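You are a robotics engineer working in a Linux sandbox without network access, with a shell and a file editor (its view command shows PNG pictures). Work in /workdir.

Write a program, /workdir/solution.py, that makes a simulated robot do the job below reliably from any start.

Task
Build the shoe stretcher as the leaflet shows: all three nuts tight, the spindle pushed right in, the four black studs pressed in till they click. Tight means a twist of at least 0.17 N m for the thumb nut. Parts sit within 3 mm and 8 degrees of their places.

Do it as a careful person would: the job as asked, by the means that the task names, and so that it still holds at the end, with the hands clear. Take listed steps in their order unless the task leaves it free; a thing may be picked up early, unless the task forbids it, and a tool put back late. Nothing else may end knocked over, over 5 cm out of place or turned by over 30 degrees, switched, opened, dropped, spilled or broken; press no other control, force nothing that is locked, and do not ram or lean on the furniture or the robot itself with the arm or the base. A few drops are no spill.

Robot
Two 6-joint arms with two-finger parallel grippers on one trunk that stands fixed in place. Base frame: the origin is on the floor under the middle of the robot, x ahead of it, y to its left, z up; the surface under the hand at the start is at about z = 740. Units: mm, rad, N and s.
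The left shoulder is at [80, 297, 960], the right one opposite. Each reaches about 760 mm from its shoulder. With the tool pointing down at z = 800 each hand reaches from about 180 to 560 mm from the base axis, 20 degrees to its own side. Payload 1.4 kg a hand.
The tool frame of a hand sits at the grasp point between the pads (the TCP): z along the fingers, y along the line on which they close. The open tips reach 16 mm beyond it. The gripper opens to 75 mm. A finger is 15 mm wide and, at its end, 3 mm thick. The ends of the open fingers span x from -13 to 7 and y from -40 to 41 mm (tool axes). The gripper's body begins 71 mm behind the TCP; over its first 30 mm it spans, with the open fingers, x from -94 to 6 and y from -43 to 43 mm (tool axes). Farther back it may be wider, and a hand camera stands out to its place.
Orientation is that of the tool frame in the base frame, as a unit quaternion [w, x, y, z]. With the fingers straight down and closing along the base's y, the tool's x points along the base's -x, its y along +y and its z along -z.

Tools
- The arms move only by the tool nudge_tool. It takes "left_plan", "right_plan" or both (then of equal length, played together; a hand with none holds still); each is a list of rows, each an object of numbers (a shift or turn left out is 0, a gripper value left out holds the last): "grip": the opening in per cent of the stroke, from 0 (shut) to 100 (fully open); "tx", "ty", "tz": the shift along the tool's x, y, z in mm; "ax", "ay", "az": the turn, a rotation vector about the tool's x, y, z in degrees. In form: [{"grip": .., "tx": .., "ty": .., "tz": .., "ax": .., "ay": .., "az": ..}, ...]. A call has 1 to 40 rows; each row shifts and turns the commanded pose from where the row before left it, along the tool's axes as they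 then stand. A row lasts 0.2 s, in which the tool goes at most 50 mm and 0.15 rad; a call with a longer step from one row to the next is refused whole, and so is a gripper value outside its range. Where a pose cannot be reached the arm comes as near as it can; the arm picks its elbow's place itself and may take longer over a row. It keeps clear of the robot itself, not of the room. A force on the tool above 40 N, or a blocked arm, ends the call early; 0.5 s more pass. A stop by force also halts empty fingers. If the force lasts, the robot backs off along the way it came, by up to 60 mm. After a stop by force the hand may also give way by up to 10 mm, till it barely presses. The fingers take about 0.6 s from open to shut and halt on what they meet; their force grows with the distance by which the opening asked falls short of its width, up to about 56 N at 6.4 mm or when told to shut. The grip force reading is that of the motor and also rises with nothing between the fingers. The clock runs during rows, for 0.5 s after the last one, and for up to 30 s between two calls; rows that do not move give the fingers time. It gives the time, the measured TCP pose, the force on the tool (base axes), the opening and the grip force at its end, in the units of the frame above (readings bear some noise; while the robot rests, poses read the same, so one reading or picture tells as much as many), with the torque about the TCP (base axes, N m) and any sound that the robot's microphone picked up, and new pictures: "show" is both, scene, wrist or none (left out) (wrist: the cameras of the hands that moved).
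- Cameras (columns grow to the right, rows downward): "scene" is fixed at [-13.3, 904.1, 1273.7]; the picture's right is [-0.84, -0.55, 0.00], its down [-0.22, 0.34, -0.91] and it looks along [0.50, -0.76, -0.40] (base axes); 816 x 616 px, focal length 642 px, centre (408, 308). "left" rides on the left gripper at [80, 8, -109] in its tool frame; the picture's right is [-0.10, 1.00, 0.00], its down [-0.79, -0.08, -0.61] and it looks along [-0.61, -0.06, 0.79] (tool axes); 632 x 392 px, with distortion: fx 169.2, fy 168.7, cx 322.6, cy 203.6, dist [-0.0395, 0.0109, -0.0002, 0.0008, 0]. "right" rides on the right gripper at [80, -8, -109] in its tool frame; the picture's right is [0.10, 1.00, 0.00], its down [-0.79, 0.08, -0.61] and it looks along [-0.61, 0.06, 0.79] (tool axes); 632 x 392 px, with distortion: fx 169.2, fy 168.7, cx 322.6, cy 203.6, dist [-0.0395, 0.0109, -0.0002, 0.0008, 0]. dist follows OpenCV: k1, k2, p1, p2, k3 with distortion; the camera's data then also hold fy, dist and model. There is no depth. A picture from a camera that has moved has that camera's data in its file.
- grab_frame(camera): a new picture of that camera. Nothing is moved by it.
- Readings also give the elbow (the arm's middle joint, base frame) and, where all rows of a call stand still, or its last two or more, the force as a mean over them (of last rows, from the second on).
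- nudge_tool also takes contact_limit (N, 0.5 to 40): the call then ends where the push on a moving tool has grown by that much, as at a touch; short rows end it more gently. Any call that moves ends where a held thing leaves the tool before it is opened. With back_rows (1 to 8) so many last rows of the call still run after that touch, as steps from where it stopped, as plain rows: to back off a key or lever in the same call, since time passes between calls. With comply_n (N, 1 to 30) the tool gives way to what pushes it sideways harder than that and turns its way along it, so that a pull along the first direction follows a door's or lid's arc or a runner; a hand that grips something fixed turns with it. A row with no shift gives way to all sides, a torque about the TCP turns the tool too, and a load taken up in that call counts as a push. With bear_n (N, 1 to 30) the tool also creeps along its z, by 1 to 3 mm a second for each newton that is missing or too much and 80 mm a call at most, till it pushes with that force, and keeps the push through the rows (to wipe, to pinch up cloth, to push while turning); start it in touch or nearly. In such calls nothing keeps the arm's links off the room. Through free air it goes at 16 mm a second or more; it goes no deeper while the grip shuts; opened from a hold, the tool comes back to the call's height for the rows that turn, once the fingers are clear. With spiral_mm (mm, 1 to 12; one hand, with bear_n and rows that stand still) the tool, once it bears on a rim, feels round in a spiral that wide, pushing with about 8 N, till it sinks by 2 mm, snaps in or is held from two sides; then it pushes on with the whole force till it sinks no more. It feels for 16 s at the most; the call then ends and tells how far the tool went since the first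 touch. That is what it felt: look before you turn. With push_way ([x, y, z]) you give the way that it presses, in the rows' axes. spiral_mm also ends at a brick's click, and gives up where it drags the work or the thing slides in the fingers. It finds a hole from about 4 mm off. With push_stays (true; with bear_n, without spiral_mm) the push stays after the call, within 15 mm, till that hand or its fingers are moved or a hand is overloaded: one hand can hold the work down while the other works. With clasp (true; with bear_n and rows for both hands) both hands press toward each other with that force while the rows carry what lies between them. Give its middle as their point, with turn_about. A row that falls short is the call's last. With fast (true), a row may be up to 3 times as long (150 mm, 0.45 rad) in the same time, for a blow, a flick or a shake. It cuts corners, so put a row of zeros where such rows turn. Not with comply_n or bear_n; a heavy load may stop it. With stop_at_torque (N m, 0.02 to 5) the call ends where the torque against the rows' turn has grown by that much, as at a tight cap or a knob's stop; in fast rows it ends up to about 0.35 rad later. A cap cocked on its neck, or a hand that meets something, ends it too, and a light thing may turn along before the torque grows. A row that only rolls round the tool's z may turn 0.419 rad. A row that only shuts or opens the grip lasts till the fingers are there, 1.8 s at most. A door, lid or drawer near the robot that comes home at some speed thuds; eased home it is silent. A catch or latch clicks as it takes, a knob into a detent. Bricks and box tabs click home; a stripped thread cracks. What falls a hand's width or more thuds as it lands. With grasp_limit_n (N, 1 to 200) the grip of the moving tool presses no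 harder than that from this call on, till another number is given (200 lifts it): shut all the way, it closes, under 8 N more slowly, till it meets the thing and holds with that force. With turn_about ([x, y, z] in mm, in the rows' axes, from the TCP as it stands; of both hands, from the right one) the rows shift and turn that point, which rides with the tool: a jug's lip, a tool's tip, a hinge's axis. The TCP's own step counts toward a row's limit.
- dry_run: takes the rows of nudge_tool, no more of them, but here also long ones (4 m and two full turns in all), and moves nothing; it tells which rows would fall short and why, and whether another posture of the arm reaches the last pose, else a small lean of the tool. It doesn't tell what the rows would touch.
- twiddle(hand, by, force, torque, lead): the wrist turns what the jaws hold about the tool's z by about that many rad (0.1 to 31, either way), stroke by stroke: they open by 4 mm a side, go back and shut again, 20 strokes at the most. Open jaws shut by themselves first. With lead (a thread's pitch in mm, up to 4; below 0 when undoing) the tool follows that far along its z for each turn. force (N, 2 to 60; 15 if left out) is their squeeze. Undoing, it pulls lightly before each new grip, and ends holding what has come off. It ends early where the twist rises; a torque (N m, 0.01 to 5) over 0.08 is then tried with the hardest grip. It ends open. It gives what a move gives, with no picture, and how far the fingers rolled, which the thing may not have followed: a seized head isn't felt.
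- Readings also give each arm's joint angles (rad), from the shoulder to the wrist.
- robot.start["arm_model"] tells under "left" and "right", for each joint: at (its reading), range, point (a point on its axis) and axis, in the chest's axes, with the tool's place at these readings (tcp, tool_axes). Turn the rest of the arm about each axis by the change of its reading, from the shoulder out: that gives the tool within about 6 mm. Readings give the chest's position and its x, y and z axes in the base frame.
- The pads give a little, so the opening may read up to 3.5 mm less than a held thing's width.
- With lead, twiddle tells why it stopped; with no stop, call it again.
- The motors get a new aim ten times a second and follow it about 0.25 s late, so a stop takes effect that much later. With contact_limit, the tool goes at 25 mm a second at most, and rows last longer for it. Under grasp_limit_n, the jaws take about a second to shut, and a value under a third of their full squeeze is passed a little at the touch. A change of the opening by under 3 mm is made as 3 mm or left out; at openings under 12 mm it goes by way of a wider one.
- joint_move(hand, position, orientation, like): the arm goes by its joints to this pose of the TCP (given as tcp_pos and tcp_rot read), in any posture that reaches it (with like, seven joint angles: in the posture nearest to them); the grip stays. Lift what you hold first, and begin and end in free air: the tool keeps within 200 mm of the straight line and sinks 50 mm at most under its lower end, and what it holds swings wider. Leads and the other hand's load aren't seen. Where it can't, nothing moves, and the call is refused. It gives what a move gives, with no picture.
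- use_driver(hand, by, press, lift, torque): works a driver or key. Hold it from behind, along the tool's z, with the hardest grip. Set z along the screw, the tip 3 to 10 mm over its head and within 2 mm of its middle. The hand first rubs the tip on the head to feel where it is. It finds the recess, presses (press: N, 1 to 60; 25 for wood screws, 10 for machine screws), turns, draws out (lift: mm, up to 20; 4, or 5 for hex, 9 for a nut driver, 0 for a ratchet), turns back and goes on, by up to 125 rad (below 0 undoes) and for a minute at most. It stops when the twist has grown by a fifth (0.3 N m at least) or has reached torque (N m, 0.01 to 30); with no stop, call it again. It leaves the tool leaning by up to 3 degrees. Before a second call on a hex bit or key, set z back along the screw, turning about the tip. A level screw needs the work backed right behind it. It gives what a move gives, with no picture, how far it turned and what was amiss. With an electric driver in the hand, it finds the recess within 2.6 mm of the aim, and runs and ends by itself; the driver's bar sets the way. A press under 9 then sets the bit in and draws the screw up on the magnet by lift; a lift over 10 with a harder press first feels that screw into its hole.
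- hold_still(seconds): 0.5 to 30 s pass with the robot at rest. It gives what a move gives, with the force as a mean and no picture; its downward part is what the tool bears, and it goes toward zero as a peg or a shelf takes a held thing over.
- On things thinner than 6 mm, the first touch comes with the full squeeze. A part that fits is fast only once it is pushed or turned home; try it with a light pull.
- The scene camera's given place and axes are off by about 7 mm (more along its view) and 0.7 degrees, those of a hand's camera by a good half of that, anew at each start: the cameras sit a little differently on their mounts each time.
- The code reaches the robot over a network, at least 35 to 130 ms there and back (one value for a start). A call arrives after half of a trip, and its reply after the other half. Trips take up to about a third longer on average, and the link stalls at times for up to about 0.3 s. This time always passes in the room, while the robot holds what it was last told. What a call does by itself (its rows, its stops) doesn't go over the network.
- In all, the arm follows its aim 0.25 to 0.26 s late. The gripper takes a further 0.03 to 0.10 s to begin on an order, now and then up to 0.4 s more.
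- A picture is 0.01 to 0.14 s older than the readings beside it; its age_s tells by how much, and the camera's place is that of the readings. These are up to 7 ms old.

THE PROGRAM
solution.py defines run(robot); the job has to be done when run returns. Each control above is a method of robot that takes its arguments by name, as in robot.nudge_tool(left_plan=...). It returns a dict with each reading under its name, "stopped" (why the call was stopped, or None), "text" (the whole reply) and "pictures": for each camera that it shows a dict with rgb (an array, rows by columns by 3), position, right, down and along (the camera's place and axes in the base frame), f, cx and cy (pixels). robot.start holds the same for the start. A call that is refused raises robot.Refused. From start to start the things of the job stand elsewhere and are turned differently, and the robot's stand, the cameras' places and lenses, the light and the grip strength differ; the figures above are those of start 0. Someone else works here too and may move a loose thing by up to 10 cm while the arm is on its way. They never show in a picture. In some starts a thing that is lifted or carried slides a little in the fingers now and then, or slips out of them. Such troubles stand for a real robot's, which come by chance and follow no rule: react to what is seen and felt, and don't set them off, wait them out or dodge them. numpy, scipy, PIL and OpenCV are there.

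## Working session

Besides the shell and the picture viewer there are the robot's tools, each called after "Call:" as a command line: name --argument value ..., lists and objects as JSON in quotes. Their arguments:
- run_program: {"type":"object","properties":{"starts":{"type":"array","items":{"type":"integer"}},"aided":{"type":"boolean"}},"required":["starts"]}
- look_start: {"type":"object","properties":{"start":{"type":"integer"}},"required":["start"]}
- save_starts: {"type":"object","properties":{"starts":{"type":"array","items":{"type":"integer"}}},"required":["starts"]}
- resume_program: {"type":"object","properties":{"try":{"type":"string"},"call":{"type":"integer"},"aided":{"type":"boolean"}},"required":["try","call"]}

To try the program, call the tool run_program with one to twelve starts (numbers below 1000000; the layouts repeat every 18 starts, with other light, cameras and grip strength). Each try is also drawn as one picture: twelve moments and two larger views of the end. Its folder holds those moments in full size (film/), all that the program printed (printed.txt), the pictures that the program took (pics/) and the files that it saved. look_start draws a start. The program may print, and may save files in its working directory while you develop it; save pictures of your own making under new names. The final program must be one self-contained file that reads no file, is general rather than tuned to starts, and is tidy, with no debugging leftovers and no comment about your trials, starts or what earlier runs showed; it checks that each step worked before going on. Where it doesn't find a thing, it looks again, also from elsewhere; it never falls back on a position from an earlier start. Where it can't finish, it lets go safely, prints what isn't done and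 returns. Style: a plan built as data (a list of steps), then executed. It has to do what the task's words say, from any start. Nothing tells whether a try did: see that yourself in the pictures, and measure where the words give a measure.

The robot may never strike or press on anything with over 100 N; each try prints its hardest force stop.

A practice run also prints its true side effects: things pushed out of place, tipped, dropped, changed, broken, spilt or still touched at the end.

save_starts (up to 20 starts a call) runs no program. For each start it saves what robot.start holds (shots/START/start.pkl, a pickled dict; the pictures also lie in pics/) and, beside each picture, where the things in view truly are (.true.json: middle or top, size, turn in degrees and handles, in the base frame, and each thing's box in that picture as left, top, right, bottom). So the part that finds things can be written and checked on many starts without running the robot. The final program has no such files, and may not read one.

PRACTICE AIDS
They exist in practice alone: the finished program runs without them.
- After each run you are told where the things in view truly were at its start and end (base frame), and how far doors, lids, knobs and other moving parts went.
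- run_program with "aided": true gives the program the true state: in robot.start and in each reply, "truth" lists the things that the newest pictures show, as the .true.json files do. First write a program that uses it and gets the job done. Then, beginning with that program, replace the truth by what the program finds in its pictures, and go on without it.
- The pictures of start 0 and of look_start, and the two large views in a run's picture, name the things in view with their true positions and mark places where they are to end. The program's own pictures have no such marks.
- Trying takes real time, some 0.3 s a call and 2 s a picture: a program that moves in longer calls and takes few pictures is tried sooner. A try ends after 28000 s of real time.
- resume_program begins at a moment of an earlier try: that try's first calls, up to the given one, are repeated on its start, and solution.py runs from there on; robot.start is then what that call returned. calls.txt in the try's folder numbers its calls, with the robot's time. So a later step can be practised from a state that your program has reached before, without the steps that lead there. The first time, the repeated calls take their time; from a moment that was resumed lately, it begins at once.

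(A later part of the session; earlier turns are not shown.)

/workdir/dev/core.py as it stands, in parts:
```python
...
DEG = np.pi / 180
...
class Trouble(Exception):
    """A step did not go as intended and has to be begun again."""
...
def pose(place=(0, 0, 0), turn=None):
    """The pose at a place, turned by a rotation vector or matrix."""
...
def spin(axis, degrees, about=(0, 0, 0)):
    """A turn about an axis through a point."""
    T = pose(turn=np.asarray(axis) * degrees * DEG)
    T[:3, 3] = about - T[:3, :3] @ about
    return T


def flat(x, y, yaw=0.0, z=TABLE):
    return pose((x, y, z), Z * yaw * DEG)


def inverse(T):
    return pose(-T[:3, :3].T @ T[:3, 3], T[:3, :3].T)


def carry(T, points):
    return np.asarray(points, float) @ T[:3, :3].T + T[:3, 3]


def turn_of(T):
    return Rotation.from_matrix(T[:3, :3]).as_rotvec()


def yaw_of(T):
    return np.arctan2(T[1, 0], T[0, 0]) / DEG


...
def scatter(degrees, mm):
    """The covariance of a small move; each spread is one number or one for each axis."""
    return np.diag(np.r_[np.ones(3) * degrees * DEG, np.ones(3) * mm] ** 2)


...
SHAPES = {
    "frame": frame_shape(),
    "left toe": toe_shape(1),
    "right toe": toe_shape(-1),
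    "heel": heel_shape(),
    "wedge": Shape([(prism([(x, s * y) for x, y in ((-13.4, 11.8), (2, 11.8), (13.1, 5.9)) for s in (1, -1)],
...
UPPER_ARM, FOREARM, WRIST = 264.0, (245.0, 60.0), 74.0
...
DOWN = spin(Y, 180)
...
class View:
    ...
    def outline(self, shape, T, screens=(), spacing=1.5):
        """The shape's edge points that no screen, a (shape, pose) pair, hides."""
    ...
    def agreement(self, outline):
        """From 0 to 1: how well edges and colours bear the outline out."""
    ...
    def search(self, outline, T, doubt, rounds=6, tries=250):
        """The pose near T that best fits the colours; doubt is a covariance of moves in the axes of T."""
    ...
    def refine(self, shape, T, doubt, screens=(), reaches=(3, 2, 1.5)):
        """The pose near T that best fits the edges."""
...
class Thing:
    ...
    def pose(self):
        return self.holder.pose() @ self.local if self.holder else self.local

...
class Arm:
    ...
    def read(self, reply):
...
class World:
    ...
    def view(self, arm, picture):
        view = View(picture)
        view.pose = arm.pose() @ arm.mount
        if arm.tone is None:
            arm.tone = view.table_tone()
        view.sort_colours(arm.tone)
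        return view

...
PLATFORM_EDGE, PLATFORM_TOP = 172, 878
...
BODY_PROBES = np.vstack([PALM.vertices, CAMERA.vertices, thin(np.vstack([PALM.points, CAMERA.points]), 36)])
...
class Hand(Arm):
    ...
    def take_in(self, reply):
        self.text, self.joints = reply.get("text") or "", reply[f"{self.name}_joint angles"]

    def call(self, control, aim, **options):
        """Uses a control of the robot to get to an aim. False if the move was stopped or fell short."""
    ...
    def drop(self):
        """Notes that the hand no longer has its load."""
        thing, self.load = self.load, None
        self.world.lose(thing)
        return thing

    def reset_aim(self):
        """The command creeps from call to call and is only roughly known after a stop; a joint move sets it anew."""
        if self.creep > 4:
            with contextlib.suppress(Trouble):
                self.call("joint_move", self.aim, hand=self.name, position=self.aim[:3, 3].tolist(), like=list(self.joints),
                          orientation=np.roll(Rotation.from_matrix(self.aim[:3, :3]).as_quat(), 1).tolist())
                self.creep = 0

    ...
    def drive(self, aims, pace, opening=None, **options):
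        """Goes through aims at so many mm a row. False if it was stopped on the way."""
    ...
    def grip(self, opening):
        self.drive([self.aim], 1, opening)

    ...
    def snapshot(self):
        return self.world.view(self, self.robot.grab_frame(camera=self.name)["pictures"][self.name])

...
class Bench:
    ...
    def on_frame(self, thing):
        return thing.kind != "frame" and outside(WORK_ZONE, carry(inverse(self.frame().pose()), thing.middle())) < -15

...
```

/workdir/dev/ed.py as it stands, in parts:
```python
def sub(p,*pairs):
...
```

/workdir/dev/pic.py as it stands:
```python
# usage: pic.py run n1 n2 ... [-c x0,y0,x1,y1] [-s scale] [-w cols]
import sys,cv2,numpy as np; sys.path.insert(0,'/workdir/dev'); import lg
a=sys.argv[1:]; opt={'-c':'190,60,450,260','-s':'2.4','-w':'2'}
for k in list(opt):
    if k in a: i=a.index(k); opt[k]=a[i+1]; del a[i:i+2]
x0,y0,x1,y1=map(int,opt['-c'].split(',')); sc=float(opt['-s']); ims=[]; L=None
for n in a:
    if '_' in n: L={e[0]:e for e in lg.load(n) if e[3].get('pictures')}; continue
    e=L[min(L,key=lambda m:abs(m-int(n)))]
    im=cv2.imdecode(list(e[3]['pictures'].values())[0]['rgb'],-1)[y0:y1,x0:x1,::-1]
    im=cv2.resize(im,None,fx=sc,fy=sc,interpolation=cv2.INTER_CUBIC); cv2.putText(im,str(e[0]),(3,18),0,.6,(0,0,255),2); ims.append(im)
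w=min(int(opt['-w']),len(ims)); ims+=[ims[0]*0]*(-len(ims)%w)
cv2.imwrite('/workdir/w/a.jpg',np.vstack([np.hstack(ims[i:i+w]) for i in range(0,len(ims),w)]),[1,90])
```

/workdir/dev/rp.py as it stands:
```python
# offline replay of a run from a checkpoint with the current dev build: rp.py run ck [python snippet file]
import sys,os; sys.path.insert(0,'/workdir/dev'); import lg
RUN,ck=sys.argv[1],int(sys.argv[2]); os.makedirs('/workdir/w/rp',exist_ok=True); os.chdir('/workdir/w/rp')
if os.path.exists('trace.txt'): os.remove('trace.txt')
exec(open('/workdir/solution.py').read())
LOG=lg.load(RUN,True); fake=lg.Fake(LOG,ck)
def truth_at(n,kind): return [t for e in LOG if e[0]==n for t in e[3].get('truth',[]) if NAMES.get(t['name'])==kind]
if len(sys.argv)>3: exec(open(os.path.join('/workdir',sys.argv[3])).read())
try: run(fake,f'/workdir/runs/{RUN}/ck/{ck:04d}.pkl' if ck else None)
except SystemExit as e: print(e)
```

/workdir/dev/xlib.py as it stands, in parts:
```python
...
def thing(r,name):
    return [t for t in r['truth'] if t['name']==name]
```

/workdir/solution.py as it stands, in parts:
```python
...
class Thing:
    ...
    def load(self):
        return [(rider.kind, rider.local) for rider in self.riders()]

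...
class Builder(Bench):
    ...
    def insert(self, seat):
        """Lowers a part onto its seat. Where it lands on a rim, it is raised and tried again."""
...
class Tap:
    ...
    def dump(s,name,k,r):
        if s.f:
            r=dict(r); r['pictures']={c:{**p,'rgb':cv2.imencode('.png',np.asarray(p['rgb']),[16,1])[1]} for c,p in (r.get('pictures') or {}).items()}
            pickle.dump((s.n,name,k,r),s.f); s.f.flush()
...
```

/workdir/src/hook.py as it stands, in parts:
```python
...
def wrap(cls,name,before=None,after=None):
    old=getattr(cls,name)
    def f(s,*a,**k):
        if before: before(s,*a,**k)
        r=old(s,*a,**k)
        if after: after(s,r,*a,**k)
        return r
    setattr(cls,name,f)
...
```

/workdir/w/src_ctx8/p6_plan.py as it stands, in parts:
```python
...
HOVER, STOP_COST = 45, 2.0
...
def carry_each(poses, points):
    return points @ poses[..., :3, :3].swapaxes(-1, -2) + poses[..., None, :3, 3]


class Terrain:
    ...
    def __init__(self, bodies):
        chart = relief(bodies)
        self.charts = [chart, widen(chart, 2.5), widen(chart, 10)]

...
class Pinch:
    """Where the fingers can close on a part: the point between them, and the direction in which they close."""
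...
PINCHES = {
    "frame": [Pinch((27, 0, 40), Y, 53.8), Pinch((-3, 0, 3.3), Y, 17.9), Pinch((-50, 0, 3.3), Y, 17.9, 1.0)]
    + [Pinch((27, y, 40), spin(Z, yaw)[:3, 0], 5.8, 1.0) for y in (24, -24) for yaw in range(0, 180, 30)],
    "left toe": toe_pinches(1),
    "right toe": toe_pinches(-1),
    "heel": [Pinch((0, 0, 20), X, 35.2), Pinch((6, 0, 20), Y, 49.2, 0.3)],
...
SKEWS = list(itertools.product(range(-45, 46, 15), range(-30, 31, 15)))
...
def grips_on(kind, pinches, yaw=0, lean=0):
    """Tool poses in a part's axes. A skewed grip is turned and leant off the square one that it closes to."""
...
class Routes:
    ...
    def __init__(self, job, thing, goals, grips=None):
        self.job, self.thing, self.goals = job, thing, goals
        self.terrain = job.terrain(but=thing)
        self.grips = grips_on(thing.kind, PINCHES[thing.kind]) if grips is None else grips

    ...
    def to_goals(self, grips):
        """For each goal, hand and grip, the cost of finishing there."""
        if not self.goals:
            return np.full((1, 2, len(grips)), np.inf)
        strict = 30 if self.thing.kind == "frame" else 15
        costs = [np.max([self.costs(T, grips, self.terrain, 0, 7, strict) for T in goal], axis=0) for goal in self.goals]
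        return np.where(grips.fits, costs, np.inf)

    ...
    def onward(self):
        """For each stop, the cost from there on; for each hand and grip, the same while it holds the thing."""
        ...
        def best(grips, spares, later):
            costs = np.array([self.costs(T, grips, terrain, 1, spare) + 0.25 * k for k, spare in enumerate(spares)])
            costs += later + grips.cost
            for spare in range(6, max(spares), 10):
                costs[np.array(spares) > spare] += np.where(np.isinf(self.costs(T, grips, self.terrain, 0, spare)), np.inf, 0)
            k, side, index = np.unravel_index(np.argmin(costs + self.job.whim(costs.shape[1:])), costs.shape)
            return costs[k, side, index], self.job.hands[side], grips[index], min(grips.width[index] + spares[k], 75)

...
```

```bash
cd /workdir/dev; python pic.py 023_start25 122 124 129 135 -c 0,0,632,392 -s 1.15 -w 2; cat ../runs/023_start25/calls.txt | sed -n 121,136p | cut -c1-200; ls ../runs/023_start25/pics | grep -E "12[2-9]|13[0-5]"
```

```text
121 200.8 s nudge_tool
122 200.9 s grab_frame
123 203.7 s nudge_tool
124 203.8 s grab_frame
125 204.9 s nudge_tool
126 205.9 s nudge_tool
127 208.2 s joint_move
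128 209.6 s nudge_tool
129 209.7 s grab_frame
130 212.1 s nudge_tool
131 212.2 s grab_frame
132 216.4 s nudge_tool
133 216.5 s grab_frame
134 221.9 s nudge_tool
135 222.0 s grab_frame
136 224.2 s nudge_tool
126_left.json
126_left.png
134_left.json
134_left.png
```

View /workdir/w/a.jpg

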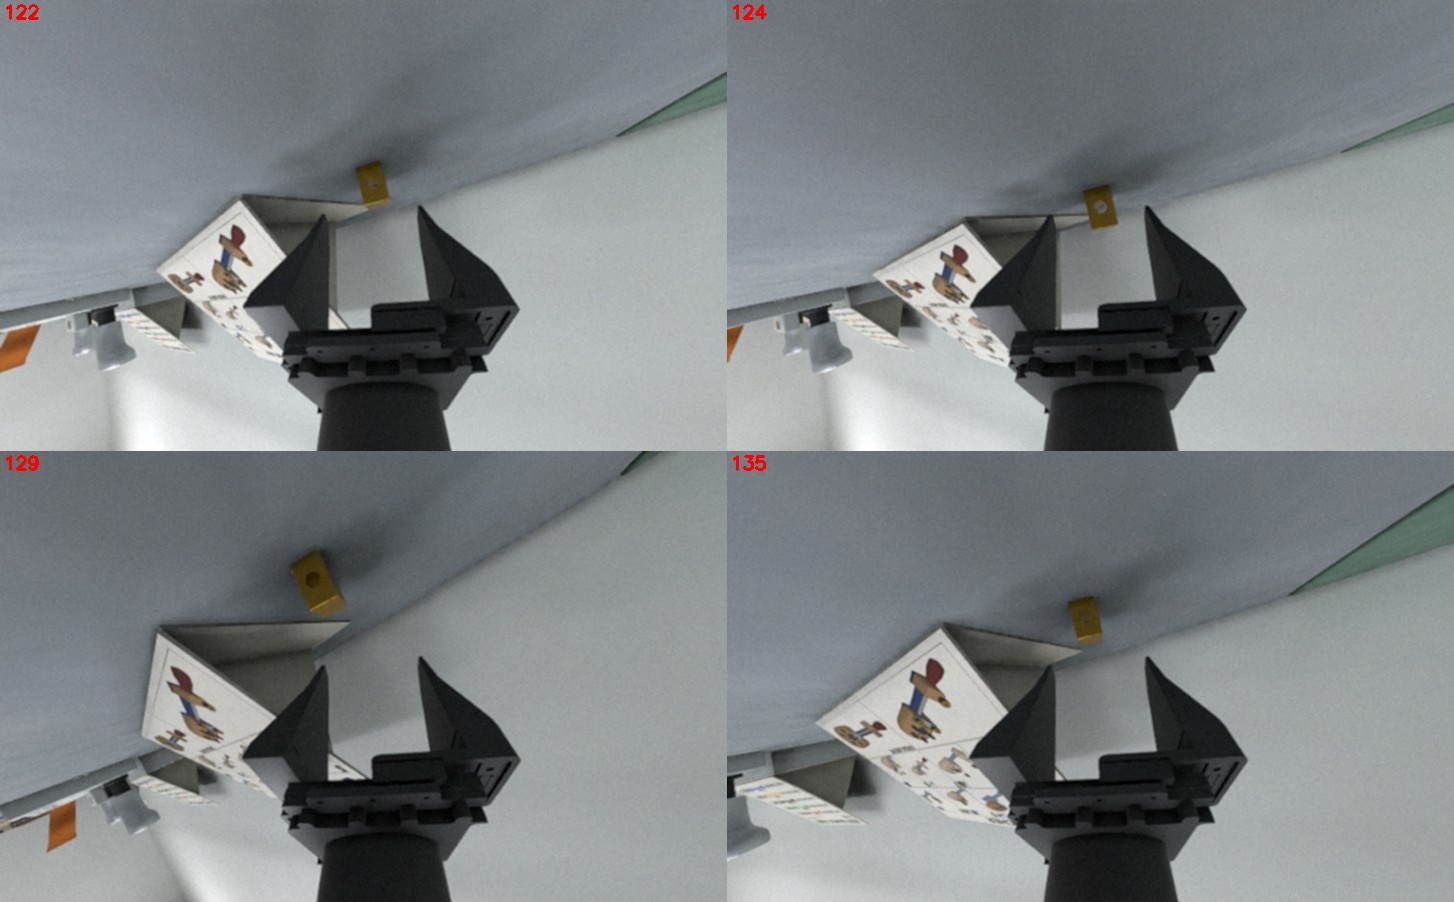

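```bash
cd /workdir; cp solution.py w/solution_dev9.py; python - <<'E'
import sys; sys.path.insert(0,'/workdir/dev'); import lg
L={e[0]:e for e in lg.load('023_start25')}
calls=[(n,L[n][1],L[n][2]) for n in (123,125,126,127,128)]
r=L[121][3]
src=f'''
import pickle,numpy as np
CALLS={calls!r}
def run(robot):
    out=[]
    def shots(tag,r):
        for k in range(3):
            if k: r=robot.hold_still(seconds=0.5*k)
            p=robot.grab_frame(camera='left')['pictures']['left']
            out.append((tag,k,{{a:b for a,b in r.items() if a!='pictures'}},p))
            print(tag,k,r['left_tcp_pos'],r['left_joint angles'],r['left_force'],r['stopped'],p.get('age_s'))
    robot.joint_move(hand='left',position=[600,200,930],orientation={r['left_tcp_rot']},like=[0.14,0.8,0,1.2,0.2,1.5,-0.3])
    r=robot.joint_move(hand='left',position=[755.5,197.3,821.0],orientation={r['left_tcp_rot']},like={r['left_joint angles']})
    shots(121,r)
    for n,name,k in CALLS:
        r=getattr(robot,name)(**k); shots(n,r)
    pickle.dump(out,open('out.pk','wb'))
'''
open('solution.py','w').write(src)
E
```

```text
(no output)
```

Call:
run_program --starts '[25]' --aided true

```text
start 25: the program ran to its end; ended at 27 s after 37 calls; force stops 1, the hardest at 40 N; side effects: none; picture: runs/024_start25/film.png
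truly, at the start (base frame, mm): stretcher frame middle [461.0, -177.0, 766.0], turned -177.0 degrees; left toe block middle [657.0, -302.0, 758.0], turned -91.0 degrees; right toe block middle [565.0, -386.0, 758.0], turned -87.0 degrees; brass bearing middle [763.0, 200.0, 755.0], turned -20.0 degrees; wedge middle [385.0, 340.0, 760.0], turned 176.0 degrees; heel block middle [561.0, -92.0, 757.0], turned 165.0 degrees; link plate middle [496.0, 68.0, 760.0], turned 9.0 degrees; spindle middle [544.0, 156.0, 764.0], turned -81.0 degrees; pressure stud middle [376.0, -353.0, 758.0], turned -90.0 degrees; pressure stud middle [375.0, -389.0, 758.0], turned -90.0 degrees; pressure stud middle [375.0, -425.0, 758.0], turned -90.0 degrees; pressure stud middle [375.0, -461.0, 758.0], turned -90.0 degrees; thumb nut middle [538.0, -283.0, 747.0], turned -149.0 degrees; thumb nut middle [371.0, -242.0, 747.0], turned -93.0 degrees; thumb nut middle [479.0, -417.0, 747.0], turned -117.0 degrees; plug block middle [375.0, -407.0, 747.0], turned -90.0 degrees
truly, at the end (base frame, mm): stretcher frame middle [461.0, -177.0, 766.0], turned -177.0 degrees; left toe block middle [657.0, -302.0, 758.0], turned -91.0 degrees; right toe block middle [565.0, -386.0, 758.0], turned -87.0 degrees; brass bearing middle [763.0, 200.0, 755.0], turned -20.0 degrees; wedge middle [385.0, 340.0, 760.0], turned 176.0 degrees; heel block middle [561.0, -92.0, 757.0], turned 165.0 degrees; link plate middle [496.0, 68.0, 760.0], turned 9.0 degrees; spindle middle [544.0, 156.0, 764.0], turned -81.0 degrees; pressure stud middle [376.0, -353.0, 758.0], turned -90.0 degrees; pressure stud middle [375.0, -389.0, 758.0], turned -90.0 degrees; pressure stud middle [375.0, -425.0, 758.0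], turned -90.0 degrees; pressure stud middle [375.0, -461.0, 758.0], turned -90.0 degrees; thumb nut middle [538.0, -283.0, 747.0], turned -149.0 degrees; thumb nut middle [371.0, -242.0, 747.0], turned -93.0 degrees; thumb nut middle [479.0, -417.0, 747.0], turned -117.0 degrees; spindle board middle [502.0, 140.0, 753.0], turned -81.0 degrees
121 0 [757.8, 196.2, 828.6] [0.134, 1.346, 0.0, 0.55, 0.269, 1.422, -0.368] [-8.6, 1.1, 1.6] None 0.014
121 1 [756.0, 196.5, 828.2] [0.134, 1.339, 0.0, 0.56, 0.274, 1.422, -0.368] [-10.3, 1.5, 0.8] None 0.018
121 2 [757.7, 196.0, 832.4] [0.134, 1.34, 0.0, 0.55, 0.274, 1.422, -0.368] [-8.9, 0.2, 0.3] None 0.023
123 0 [759.2, 196.2, 803.7] [0.133, 1.431, 0.0, 0.464, 0.281, 1.421, -0.344] [-9.2, 0.4, 2.9] stopped in row 6 (left hand): the force on the tool passed its limit at 40 N (the readings are from after the stop); the commanded pose is now the measured one 0.018
123 1 [749.3, 196.1, 777.6] [0.134, 1.447, 0.0, 0.506, 0.276, 1.421, -0.344] [8.8, 0.2, -1.6] None 0.036
123 2 [749.2, 196.1, 777.9] [0.134, 1.443, 0.0, 0.513, 0.272, 1.421, -0.344] [8.8, -0.7, -0.6] None 0.027
125 0 [749.1, 196.1, 777.9] [0.134, 1.442, 0.0, 0.513, 0.272, 1.421, -0.344] [8.3, -0.6, -1.5] None 0.031
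125 1 [749.1, 196.1, 777.9] [0.134, 1.442, 0.0, 0.513, 0.272, 1.421, -0.344] [8.9, 0.1, -0.9] None 0.046
125 2 [749.1, 196.1, 778.0] [0.134, 1.442, 0.0, 0.515, 0.271, 1.421, -0.344] [9.2, -1.1, -1.3] None 0.027
126 0 [752.3, 195.6, 810.6] [0.134, 1.391, 0.0, 0.501, 0.316, 1.421, -0.344] [-6.2, 0.6, 0.3] None 0.038
126 1 [753.8, 195.4, 813.5] [0.134, 1.391, 0.0, 0.494, 0.316, 1.421, -0.344] [-7.2, 0.1, -0.4] None 0.042
126 2 [753.9, 195.4, 813.7] [0.134, 1.391, 0.0, 0.492, 0.316, 1.421, -0.344] [-5.7, 0.3, 0.1] None 0.024
127 0 [766.1, 195.3, 825.5] [0.133, 1.407, 0.0, 0.463, 0.264, 1.421, -0.347] [-0.2, 0.2, -1.0] None 0.025
127 1 [766.4, 195.1, 825.4] [0.133, 1.41, 0.0, 0.456, 0.265, 1.421, -0.347] [-1.7, 0.3, 0.7] None 0.039
127 2 [766.4, 195.1, 825.4] [0.133, 1.41, 0.0, 0.456, 0.265, 1.421, -0.347] [-2.3, 0.8, 0.3] None 0.034
128 0 [776.9, 196.8, 836.5] [0.152, 1.374, 0.0, 0.545, 0.143, 1.484, -0.494] [2.1, 0.1, 0.7] None 0.025
128 1 [774.5, 197.1, 830.9] [0.152, 1.372, 0.0, 0.562, 0.143, 1.484, -0.494] [4.4, -1.0, -1.0] None 0.016
128 2 [774.5, 197.0, 830.8] [0.152, 1.372, 0.0, 0.562, 0.143, 1.484, -0.494] [5.0, -0.6, -0.1] None 0.021
```

```bash
cd /workdir; cp w/solution_dev9.py solution.py; python - <<'E'
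import pickle,cv2,numpy as np
out=pickle.load(open('runs/024_start25/out.pk','rb'))
ims=[]
for tag,k,r,p in out:
    im=np.array(p['rgb'])[60:230,180:420,::-1].copy(); cv2.putText(im,f'{tag}.{k} z{r["left_tcp_pos"][2]:.0f} c{p["position"][2]:.0f}',(2,12),0,.4,(0,0,255),1); ims.append(im)
cv2.imwrite('w/a.jpg',np.hstack([np.vstack(ims[i:i+3]) for i in range(0,18,3)]))
E
```

```text
(no output)
```

View /workdir/w/a.jpg

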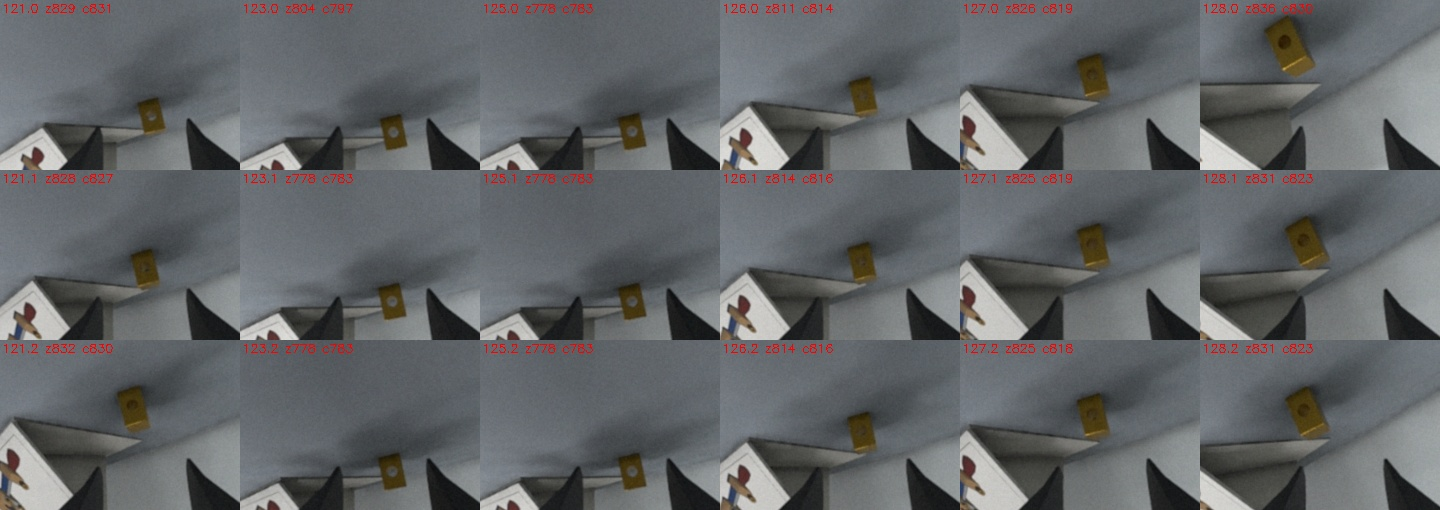

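```bash
cd /workdir; cat > solution.py <<'E'
import pickle,numpy as np,time
from scipy.spatial.transform import Rotation as R
Q=[0.4845,0.2411,0.8407,-0.0147]
def run(robot):
    def row(p):
        im=np.asarray(p['rgb'],float)+20; m=(np.log(im[...,0]/im[...,2])>0.8)&(im[...,1]>0.6*im[...,0]); m[:,:240]=0; m[230:]=0
        y,x=np.nonzero(m); return (round(y.mean(),1),len(y)) if len(y) else None
    def shots(tag,r,n=9):
        o=[]
        for k in range(n):
            p=robot.grab_frame(camera='left')['pictures']['left']; o.append(f"{row(p)[0] if row(p) else None}/{p['position'][2]:.0f}")
            time.sleep(0.05 if k<5 else 0.5)
        r2=robot.hold_still(seconds=0.5)
        print(tag,r['left_joint angles'][3],'t',round(r2['t']-r['t'],1),' '.join(o))
    M=R.from_quat(np.roll(Q,-1)).as_matrix()
    def line(d,n,ease=False):
        w=np.ones(n) if not ease else 1-np.cos(2*np.pi*(np.arange(n)+.5)/n)
        return robot.nudge_tool(left_plan=[dict(zip(('tx','ty','tz'),(M.T@d*s/w.sum()).round(3).tolist())) for s in w])
    robot.joint_move(hand='left',position=[600,200,930],orientation=Q,like=[0.14,0.8,0,1.2,0.2,1.5,-0.3])
    for x in (755,742,715):
        r=robot.joint_move(hand='left',position=[x,197.3,830],orientation=Q,like=[0.134,1.353,0,0.576,0.257,1.422,-0.37]); shots(f'joint {x}',r)
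        line(np.array([-60,0,30.]),10); robot.hold_still(seconds=2)
        r=line(np.array([60,0,-30.]),5); shots(f'line5 {x}',r,7)
        line(np.array([-60,0,30.]),10); robot.hold_still(seconds=2)
        r=line(np.array([60,0,-30.]),14,True); shots(f'ease14 {x}',r,7)
        line(np.array([-100,0,80.]),10)
E
```

```text
(no output)
```

Call:
run_program --starts '[25]'

```text
start 25: the program ran to its end; ended at 90 s after 103 calls; force stops 0; side effects: none; picture: runs/025_start25/film.png
truly, at the start (base frame, mm): stretcher frame middle [461.0, -177.0, 766.0], turned -177.0 degrees; left toe block middle [657.0, -302.0, 758.0], turned -91.0 degrees; right toe block middle [565.0, -386.0, 758.0], turned -87.0 degrees; brass bearing middle [763.0, 200.0, 755.0], turned -20.0 degrees; wedge middle [385.0, 340.0, 760.0], turned 176.0 degrees; heel block middle [561.0, -92.0, 757.0], turned 165.0 degrees; link plate middle [496.0, 68.0, 760.0], turned 9.0 degrees; spindle middle [544.0, 156.0, 764.0], turned -81.0 degrees; pressure stud middle [376.0, -353.0, 758.0], turned -90.0 degrees; pressure stud middle [375.0, -389.0, 758.0], turned -90.0 degrees; pressure stud middle [375.0, -425.0, 758.0], turned -90.0 degrees; pressure stud middle [375.0, -461.0, 758.0], turned -90.0 degrees; thumb nut middle [538.0, -283.0, 747.0], turned -149.0 degrees; thumb nut middle [371.0, -242.0, 747.0], turned -93.0 degrees; thumb nut middle [479.0, -417.0, 747.0], turned -117.0 degrees; plug block middle [375.0, -407.0, 747.0], turned -90.0 degrees
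truly, at the end (base frame, mm): stretcher frame middle [461.0, -177.0, 766.0], turned -177.0 degrees; left toe block middle [657.0, -302.0, 758.0], turned -91.0 degrees; right toe block middle [565.0, -386.0, 758.0], turned -87.0 degrees; brass bearing middle [763.0, 200.0, 755.0], turned -20.0 degrees; wedge middle [385.0, 340.0, 760.0], turned 176.0 degrees; heel block middle [561.0, -92.0, 757.0], turned 165.0 degrees; link plate middle [496.0, 68.0, 760.0], turned 9.0 degrees; spindle middle [544.0, 156.0, 764.0], turned -81.0 degrees; pressure stud middle [376.0, -353.0, 758.0], turned -90.0 degrees; pressure stud middle [375.0, -389.0, 758.0], turned -90.0 degrees; pressure stud middle [375.0, -425.0, 758.0], turned -90.0 degrees; pressure stud middle [375.0, -461.0, 758.0], turned -90.0 degrees; thumb nut middle [538.0, -283.0, 747.0], turned -149.0 degrees; thumb nut middle [371.0, -242.0, 747.0], turned -93.0 degrees; thumb nut middle [479.0, -417.0, 747.0], turned -117.0 degrees; spindle board middle [502.0, 140.0, 753.0], turned -81.0 degrees
joint 755 0.71 t 4.3 163.2/824 159.3/821 149.5/822 141.3/822 132.3/822 126.7/824 120.4/828 120.6/828 120.5/828
line5 755 0.712 t 3.1 143.4/823 138.5/823 127.6/824 127.2/824 127.3/824 127.2/824 127.1/824
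ease14 755 0.686 t 3.0 121.7/827 121.5/827 121.8/827 121.7/827 121.8/827 121.6/827 121.5/827
joint 742 0.904 t 4.3 146.7/817 142.8/818 139.7/820 132.7/823 132.0/824 132.1/824 132.0/824 131.9/824 132.0/824
line5 742 0.883 t 3.0 126.5/826 126.6/826 126.7/826 126.7/826 126.8/826 126.4/826 126.6/826
ease14 742 0.874 t 3.0 126.1/826 126.2/826 126.2/826 126.1/826 126.2/826 126.1/826 126.2/826
joint 715 1.157 t 4.2 139.5/823 139.6/823 139.7/823 139.4/823 139.6/823 139.3/823 139.6/823 139.4/823 139.5/823
line5 715 1.162 t 3.0 133.8/827 133.7/826 134.4/826 134.1/826 134.2/826 134.1/826 134.2/826
ease14 715 1.157 t 3.0 134.9/826 134.8/826 134.6/826 135.0/826 134.5/826 134.6/826 134.6/826
```

```bash
cd /workdir; cp w/solution_dev9.py solution.py; export OMP_NUM_THREADS=1 OPENBLAS_NUM_THREADS=1; cat > w/sn.py <<'E'
def _l(h,r,*w):
    sh=SHAPES['bearing']; rng=np.random.default_rng(0)
    for tag,k,rd,p in pickle.load(open('/workdir/runs/024_start25/out.pk','rb')):
        h.read(rd); h.world.errors[h.slack]=0; v=h.world.view(h,p); res=[]
        for j in range(25):
            G=flat(755+rng.normal()*10,207+rng.normal()*5,160+rng.normal()*6,740+rng.normal()*10)
            d=scatter((2,2,6),(8,8,8)); T=v.refine(sh,v.search(v.outline(sh,G),G,d),scatter((6,6,6),(8,8,8)),[])
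            res.append((v.agreement(v.outline(sh,T)),T))
        s,T=max(res,key=lambda a:a[0])
        print(tag,k,'elbow',rd['left_joint angles'][3]*1000//1,'%.2f'%s,T[:3,3].round(1),(turn_of(T@spin(Z,-160))/DEG).round(1),'tcp',h.pose()[:3,3].round(1))
    raise SystemExit
wrap(Hand,'look',after=_l)
E
timeout 400 python dev/rp.py 023_start25 119 w/sn.py 2>&1 | head -19
```

```text
121 0 elbow 550.0 0.90 [778.9 204.9 768.9] [3.  4.5 0. ] tcp [746.  205.7 805.5]
121 1 elbow 560.0 0.87 [770.4 205.6 753.9] [-0.7 -2.5 -2. ] tcp [744.2 206.  805.3]
121 2 elbow 550.0 0.93 [759.6 207.1 732.9] [-0.7 -0.9  0.3] tcp [746.  205.5 809.3]
123 0 elbow 464.0 0.94 [776.6 204.2 760.3] [ 2.2  2.  -1.2] tcp [746.9 205.7 780.8]
123 1 elbow 506.0 0.93 [761.  204.9 734.1] [1.1 2.1 0.8] tcp [736.2 205.7 755.8]
123 2 elbow 513.0 0.94 [760.5 205.3 734.4] [1.3 2.  1.2] tcp [736.2 205.7 756.1]
125 0 elbow 513.0 0.94 [760.3 205.1 734.5] [0.7 2.  1.2] tcp [736.1 205.7 756.1]
125 1 elbow 513.0 0.91 [760.8 205.  734.4] [1.1 1.9 1. ] tcp [736.1 205.7 756.1]
125 2 elbow 515.0 0.92 [760.5 205.1 734.6] [1.3 2.  0.8] tcp [736.1 205.7 756.2]
126 0 elbow 501.0 0.85 [763.3 203.8 733.6] [-0.2 -0.6 -0.5] tcp [739.9 205.1 788.4]
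126 1 elbow 494.0 0.89 [763.3 204.1 733.3] [-0.4 -0.9  0. ] tcp [741.5 204.9 791.1]
126 2 elbow 492.0 0.86 [762.8 204.4 733.5] [-0.1 -0.5 -0.7] tcp [741.6 205.  791.3]
127 0 elbow 463.0 0.85 [766.2 205.1 733.7] [-0.6 -1.1  0.2] tcp [754.6 204.8 801.7]
127 1 elbow 456.0 0.88 [766.  205.1 733.8] [-0.7 -1.1  0.1] tcp [754.9 204.6 801.6]
127 2 elbow 456.0 0.87 [766.3 205.1 733.7] [-0.7 -1.3  0.3] tcp [754.9 204.6 801.6]
128 0 elbow 545.0 0.81 [751.6 205.4 720.2] [-0.4  1.2  0.3] tcp [766.2 206.6 811. ]
128 1 elbow 562.0 0.72 [759.9 202.  732.8] [-1.4 -0.6 -6.4] tcp [763.6 206.9 805.7]
128 2 elbow 562.0 0.74 [759.3 202.6 733. ] [-1.  -0.6 -6.3] tcp [763.5 206.8 805.6]
```

```bash
cd /workdir; grep -h "out of reach" runs/02[0-3]*/trace.txt | cut -c1-260 | awk '{$1="";print}' | sed 's/[0-9]\+/N/g' | sort | uniq -c | sort -rn | head; grep -n "out of reach" runs/023_start33/trace.txt | head -8 | cut -c1-100; python - <<'E'
import sys; sys.path.insert(0,'/workdir/dev'); import lg
k=0
for e in lg.load('023_start33'):
    t=e[3].get('text') or ''
    if 'out of reach' in t and k<2: k+=1; print(e[0],t[t.index('chest axes'):][90:])
E
```

```text
     47  nudge_tool right hand out of reach, approached as far as the arm can: row N (row N: the arm would meet the robot's body; short by N.N mm and N.N rad)
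     12  nudge_tool right hand out of reach, approached as far as the arm can: row N (row N: joint N at its end (N is at the shoulder); short by N.N mm and N.N rad)
      3  nudge_tool left hand out of reach, approached as far as the arm can: row N (row N: joint N at its end (N is at the shoulder); short by N.N mm and N.N rad)
      2  nudge_tool right hand out of reach, approached as far as the arm can: row N (row N: the arm can't take that pose from this posture; short by N.N mm and N.N rad)
      2  nudge_tool left hand out of reach, approached as far as the arm can: row N (row N: the arm is stretched; short by N.N mm and N.N rad) | stops so far: N, the hardest at N N
168:#290 nudge_tool right hand out of reach, approached as far as the arm can: row 7 (row 7: the arm
170:#291 nudge_tool right hand out of reach, approached as far as the arm can: row 1 (row 1: the arm
172:#292 nudge_tool right hand out of reach, approached as far as the arm can: row 1 (row 1: the arm
174:#293 nudge_tool right hand out of reach, approached as far as the arm can: row 1 (row 1: the arm
176:#294 nudge_tool right hand out of reach, approached as far as the arm can: row 1 (row 1: the arm
290 
291 
```

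```bash
cd /workdir; export OMP_NUM_THREADS=1 OPENBLAS_NUM_THREADS=1; cat > w/t3.py <<'E'
import sys,re,glob,os; sys.path.insert(0,'/workdir/dev'); import lg
from core import *
from scipy.spatial.transform import Rotation as R
def P(r,h): 
    w,x,y,z=r[h+'_tcp_rot']; return pose(r[h+'_tcp_pos'],R.from_quat([x,y,z,w]).as_matrix())
for d in sorted(glob.glob('/workdir/runs/02[0-3]*')):
    if not os.path.exists(d+'/trace.txt') or 'out of reach' not in open(d+'/trace.txt').read(): continue
    k=0
    for e in lg.load(os.path.basename(d)):
        t=e[3].get('text') or ''
        m=re.search(r'(left|right) hand out of reach.*',t)
        if m and k<3:
            k+=1; T=P(e[3],m[1]); p=carry(T,BODY_PROBES); g=np.maximum(p[:,0]-172,p[:,2]-878)
            print(os.path.basename(d),e[0],T[:3,3].round(),'yaw%.0f'%yaw_of(T@DOWN),'gap%.0f'%g.min(),p[g.argmin()].round(),e[3][m[1]+'_joint angles'],m[0][58:170])
E
cd dev; python ../w/t3.py
```

```text
020_start2 175 [316.  -4. 818.] yaw95 gap64 [236. 107. 842.] [1.045, 1.168, 0.0, 0.86, 1.525, 1.88, -0.552]  row 1 (row 1: joint 4 at its end (1 is at the shoulder); short by 30.0 mm and 0.0 rad)
020_start2 177 [314.  -4. 823.] yaw95 gap62 [234. 106. 848.] [1.047, 1.147, 0.0, 0.878, 1.524, 1.876, -0.553]  row 1 (row 1: joint 4 at its end (1 is at the shoulder); short by 23.0 mm and 0.0 rad)
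020_start2 179 [314.  -5. 825.] yaw95 gap62 [234. 105. 850.] [1.047, 1.136, 0.0, 0.89, 1.52, 1.874, -0.552]  row 1 (row 1: joint 4 at its end (1 is at the shoulder); short by 20.0 mm and 0.0 rad)
020_start6 43 [395.  28. 847.] yaw99 gap147 [319. 109. 909.] [0.833, 1.194, 0.0, 0.506, 1.525, 1.525, -0.89]  row 11 (row 11: joint 4 at its end (1 is at the shoulder); short by 9.0 mm and 0.017 rad)
022_start1009 25 [470. 127. 824.] yaw101 gap226 [398. 203. 895.] [0.29, 0.862, 0.0, 1.232, 1.218, 1.511, 2.049] row 6 (row 6: joint 6 at its end (1 is at the shoulder); short by 23.0 mm and 0.035 rad)
022_start1009 27 [463. 126. 828.] yaw101 gap220 [392. 202. 902.] [0.297, 0.85, 0.0, 1.234, 1.25, 1.511, 2.053] row 3 (row 3: joint 6 at its end (1 is at the shoulder); short by 27.0 mm and 0.035 rad)
022_start1009 29 [456. 127. 833.] yaw100 gap215 [387. 202. 908.] [0.3, 0.834, 0.0, 1.246, 1.267, 1.513, 2.051] row 3 (row 3: joint 6 at its end (1 is at the shoulder); short by 29.0 mm and 0.052 rad)
022_start1010 55 [ 188. -236.  950.] yaw23 gap124 [ 190. -309. 1002.] [0.452, -0.597, 0.0, 2.349, 1.126, 1.576, 0.056]  row 10 (row 10: the arm would meet the robot's body; short by 24.0 mm and 0.0 rad)
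022_start1010 57 [ 189. -238.  950.] yaw23 gap125 [ 190. -312. 1003.] [0.436, -0.602, 0.0, 2.347, 1.131, 1.574, 0.042]  row 5 (row 5: the arm would meet the robot's body; short by 24.0 mm and 0.0 rad)
022_start1010 59 [ 188. -238.  950.] yaw23 gap124 [ 190. -311. 1002.] [0.443, -0.6, 0.0, 2.349, 1.131, 1.574, 0.047]  row 5 (row 5: the arm would meet the robot's body; short by 25.0 mm and 0.0 rad)
022_start1014 48 [350.  55. 780.] yaw91 gap120 [292. 148. 844.] [0.908, 1.421, 0.0, 0.339, 1.555, 1.464, -0.691]  row 1 (row 1: joint 4 at its end (1 is at the shoulder); short by 18.0 mm and 0.0 rad)
023_start25 145 [690. 209. 922.] yaw-13 gap350 [ 522.  238. 1118.] [0.141, 1.115, 0.0, 0.496, 0.775, 1.548, -0.058] row 1 (row 1: the arm is stretched; short by 10.0 mm and 0.0 rad)
023_start25 151 [658. 214. 891.] yaw-12 gap327 [499. 219. 931.] [0.141, 1.178, 0.0, 0.412, 0.976, 1.548, -0.058] row 2 (row 2: the arm is stretched; short by 8.0 mm and 0.0 rad)
023_start33 290 [278.   4. 801.] yaw155 gap-4 [168. -24. 857.] [1.047, 0.506, 0.0, 1.936, 0.63, 1.532, -1.649]  row 7 (row 7: the arm would meet the robot's body; short by 8.0 mm and 0.017 rad)
023_start33 291 [279.   3. 801.] yaw151 gap-5 [167. -18. 858.] [1.045, 0.515, 0.0, 1.922, 0.637, 1.531, -1.59]  row 1 (row 1: the arm would meet the robot's body; short by 6.0 mm and 0.052 rad)
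023_start33 292 [278.   3. 801.] yaw151 gap-5 [167. -18. 857.] [1.047, 0.515, 0.0, 1.922, 0.637, 1.531, -1.59]  row 1 (row 1: the arm would meet the robot's body; short by 7.0 mm and 0.017 rad)
```

```bash
cd /workdir; cp -r src w/src_ctx9; cat dev/ed.py; cat > w/e1.py <<'E'
from ed import sub
sub('p2_arm',
('def arm_joints(side, T):\n    """The joint angles for one tool pose or a stack of them; beyond reach the elbow reads below its limit."""',
 'def arm_joints(side, T, least_bend=0.0):\n    """The joint angles for one tool pose or a stack of them; beyond reach the elbow reads below its limit."""'),
('(2 * UPPER_ARM * forearm), -1, 1))','(2 * UPPER_ARM * forearm), -1, np.cos(least_bend)))'),
('    elbow = bend + np.arctan2(FOREARM[1], FOREARM[0])\n','    elbow = bend + STRAIGHT_ELBOW\n'),
('FLANGE = np.array','STRAIGHT_ELBOW = np.arctan2(FOREARM[1], FOREARM[0])\nFLANGE = np.array'),
)
sub('p4_world',
('q = arm_joints(self.side, inverse(stand) @ T @ inverse(tool)) - offsets\n        *frames','q = arm_joints(self.side, inverse(stand) @ T @ inverse(tool), 0.25) - offsets\n        *frames'),
)
sub('p7_hand',
('self.robot, self.load, self.fits, self.parked, self.creep = robot, None, False, False, 0',
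 'self.robot, self.load, self.fits, self.parked, self.creep, self.steady = robot, None, False, False, 0, True'),
('''        self.take_in(reply)
        for arm in self.world.arms:
            arm.read(reply)
        self.world.clicked |= bool(re.search("heard.*(snap|click)", self.text))
''','''        elbow = self.joints[ELBOW]
        self.take_in(reply)
        for arm in self.world.arms:
            arm.read(reply)
        self.steady = self.joints[ELBOW] > 0.9 or abs(self.joints[ELBOW] - elbow) < 0.1
        for sound in re.findall(r"\\b(snap|click|pop)", "".join(re.findall("heard.*", self.text))):
            self.world.clicked = sound != "pop"
'''),
('''            raise Trouble(f"the {self.drop().kind} slipped out")
        return done''','''            raise Trouble(f"the {self.drop().kind} slipped out")
        if not done and control == "nudge_tool" and not reply["stopped"]:
            self.reset_aim()
        return done'''),
('''        """Rows that lead through the aims, each with the aim at which it ends."""''',
 '''        """Rows that lead through the aims, each with the aim at which it ends. A stretched arm is moved slowly."""'''),
('''            swing = np.abs(arm_joints(self.side, aim) - arm_joints(self.side, here))[:3].max() / (0.02 + pace / 350)
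''','''            qa, qb = (arm_joints(self.side, T, 0.2) for T in (here, aim))
            swing = max(np.abs(qb - qa)[:3].max() / (0.02 + pace / 350),
                        abs(np.log((qb[2] - STRAIGHT_ELBOW) / (qa[2] - STRAIGHT_ELBOW))) / 0.13)
'''),
('''    def snapshot(self):
''','''    def snapshot(self):
        """A picture from the hand's camera. A stretched arm is first given time to come to rest."""
        if not self.steady:
            self.call("hold_still", self.aim, seconds=float(np.clip(5 * (1 - self.joints[ELBOW]), 0.5, 2.5)))
'''),
('''class Hand(Arm):''','''ELBOW = 3


class Hand(Arm):'''),
('''    def grip(self, opening):
        self.drive([self.aim], 1, opening)''','''    def grip(self, opening, **options):
        self.drive([self.aim], 1, opening, **options)'''),
)
sub('p6_plan',
('JOINT_MARGIN = np.array([0.1, 0.1, 0.15,','JOINT_MARGIN = np.array([0.1, 0.1, 0.08,'),
('''    return np.where((slack.min(-1) < 0) | (room < 115), np.inf, 0.5 * (np.clip(1 - slack / 0.25, 0, 1) ** 2).sum(-1))
''','''    cost = 0.5 * (np.clip(1 - slack / 0.25, 0, 1) ** 2).sum(-1) + 24 * (1 - q[..., 2]).clip(0) ** 3
    return np.where((slack.min(-1) < 0) | (room < 115), np.inf, cost)


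def platform_gap(tools):
    """How far the body of the hand stays from the robot's own stand."""
    points = carry_each(tools, BODY_PROBES)
    return np.maximum(points[..., 0] - PLATFORM_EDGE, points[..., 2] - PLATFORM_TOP).min(-1)
'''),
('''Pinch((0, 0, 15), X, 21.6, 0, False)],''','''Pinch((0, 0, 15), X, 21.6, 0, False)]
    + [Pinch((x, 0, 24), Y, 19.6, 1.2, False) for x in (5, -5)] + [Pinch((0, y, 24), X, 21.6, 1.2, False) for y in (4, -4)],'''),
('HANDLE = Pinch((-104, 0, -5), Y, 24.4)','HANDLES = {"spindle": [Pinch((-104, 0, -5), Y, 24.4)], "frame": PINCHES["frame"][1:3] + [Pinch((-30, 0, 3.3), Y, 17.9)]}'),
('''    A goal is a list of poses that the thing passes in one grip; without goals, any stop will do that leaves it upright.
''','''    A goal is a list of poses that the thing passes in one grip; without goals, any stop will do that leaves it upright.
    A thing that is to be slid is taken by its handle and goes to its goal at once.
'''),
('''    def __init__(self, job, thing, goals, grips=None):
        self.job, self.thing, self.goals = job, thing, goals
''','''    def __init__(self, job, thing, goals, slid=False):
        self.job, self.thing, self.goals, self.slid = job, thing, goals, slid
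'''),
('grips_on(thing.kind, PINCHES[thing.kind]) if grips is None else grips','grips_on(thing.kind, (HANDLES if slid else PINCHES)[thing.kind])'),
(('        cost, *choice = best(self.grips, (24, 16, 10), self.to_goals','        if np.isinf(cost):\n'),
'''        options = [best(self.grips, (24, 16, 10), self.to_goals(self.grips).min(0))]
        if options[0][0] > STOP_COST and not self.slid:
            options = [best(self.grips, (24, 16, 10), self.onward[1])]
            if options[0][0] > FAR_COST and not self.job.on_frame(self.thing):
                options += [best(grips_on(self.thing.kind, PINCHES[self.thing.kind], *skew), (50, 30), self.onward[1])
                            for skew in SKEWS]
        cost, *choice = min(options, key=lambda option: option[0])
'''),
('HOVER, STOP_COST = 45, 2.0','HOVER, STOP_COST, FAR_COST = 45, 2.0, 8.0'),
)
E
cd dev; PYTHONPATH=. python ../w/e1.py; sed -n 165,200p ../src/p6_plan.py
```

```text
def sub(p,*pairs):
    p='/workdir/src/'+p; s=open(p).read()
    for a,b in pairs:
        if isinstance(a,tuple):
            i=s.index(a[0]); j=s.index(a[1],i) if a[1] else len(s); s=s[:i]+b+s[j:]
        else:
            assert s.count(a)==1,(p,a,s.count(a)); s=s.replace(a,b)
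    open(p,'w').write(s)
    stops = property(lambda self: self.free_places[0])
    stop_costs = property(lambda self: self.free_places[1])

    @cached_property
    def onward(self):
        """For each stop, the cost from there on; for each hand and grip, the same while it holds the thing."""
        at_stops, holding = self.to_stops(self.grips), self.to_goals(self.grips).min(0)
        for _ in range(3):
            from_stop = (at_stops + holding + self.grips.cost).min((1, 2)) + STOP_COST
            from_stop[self.free_places[2] & (not self.goals)] = 0
            holding = np.minimum(holding, (at_stops + from_stop[:, None, None]).min(0))
        return from_stop, holding

    def first(self):
        """The hand, the grip and the opening with which to begin."""
        T, terrain = self.thing.pose(), self.job.terrain()

        def best(grips, spares, later):
            costs = np.array([self.costs(T, grips, terrain, 1, spare) + 0.25 * k for k, spare in enumerate(spares)])
            costs += later + grips.cost
            for spare in range(6, max(spares), 10):
                costs[np.array(spares) > spare] += np.where(np.isinf(self.costs(T, grips, self.terrain, 0, spare)), np.inf, 0)
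            k, side, index = np.unravel_index(np.argmin(costs + self.job.whim(costs.shape[1:])), costs.shape)
            return costs[k, side, index], self.job.hands[side], grips[index], min(grips.width[index] + spares[k], 75)

        cost, *choice = best(self.grips, (24, 16, 10), self.to_goals(self.grips).min(0))
        if cost > STOP_COST:
            cost, *choice = best(self.grips, (24, 16, 10), self.onward[1])
        if np.isinf(cost) and not self.job.on_frame(self.thing):
            cost, *choice = min((best(grips_on(self.thing.kind, PINCHES[self.thing.kind], *skew), (50, 30), self.onward[1])
                                 for skew in SKEWS), key=lambda option: option[0])
        if np.isinf(cost):
            raise Trouble(f"there is no way to bring the {self.thing.kind}")
        return choice

    def next(self, hand):Traceback (most recent call last):
  File "/workdir/dev/../w/e1.py", line 2, in <module>
    sub('p2_arm',
    ~~~^^^^^^^^^^
    ('def arm_joints(side, T):\n    """The joint angles for one tool pose or a stack of them; beyond reach the elbow reads below its limit."""',
    ^^^^^^^^^^^^^^^^^^^^^^^^^^^^^^^^^^^^^^^^^^^^^^^^^^^^^^^^^^^^^^^^^^^^^^^^^^^^^^^^^^^^^^^^^^^^^^^^^^^^^^^^^^^^^^^^^^^^^^^^^^^^^^^^^^^^^^^^^^^^
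    ...<3 lines>...
    ('FLANGE = np.array','STRAIGHT_ELBOW = np.arctan2(FOREARM[1], FOREARM[0])\nFLANGE = np.array'),
    ^^^^^^^^^^^^^^^^^^^^^^^^^^^^^^^^^^^^^^^^^^^^^^^^^^^^^^^^^^^^^^^^^^^^^^^^^^^^^^^^^^^^^^^^^^^^^^^
    )
    ^
  File "/workdir/dev/ed.py", line 2, in sub
    p='/workdir/src/'+p; s=open(p).read()
                           ~~~~^^^
FileNotFoundError: [Errno 2] No such file or directory: '/workdir/src/p2_arm'
```

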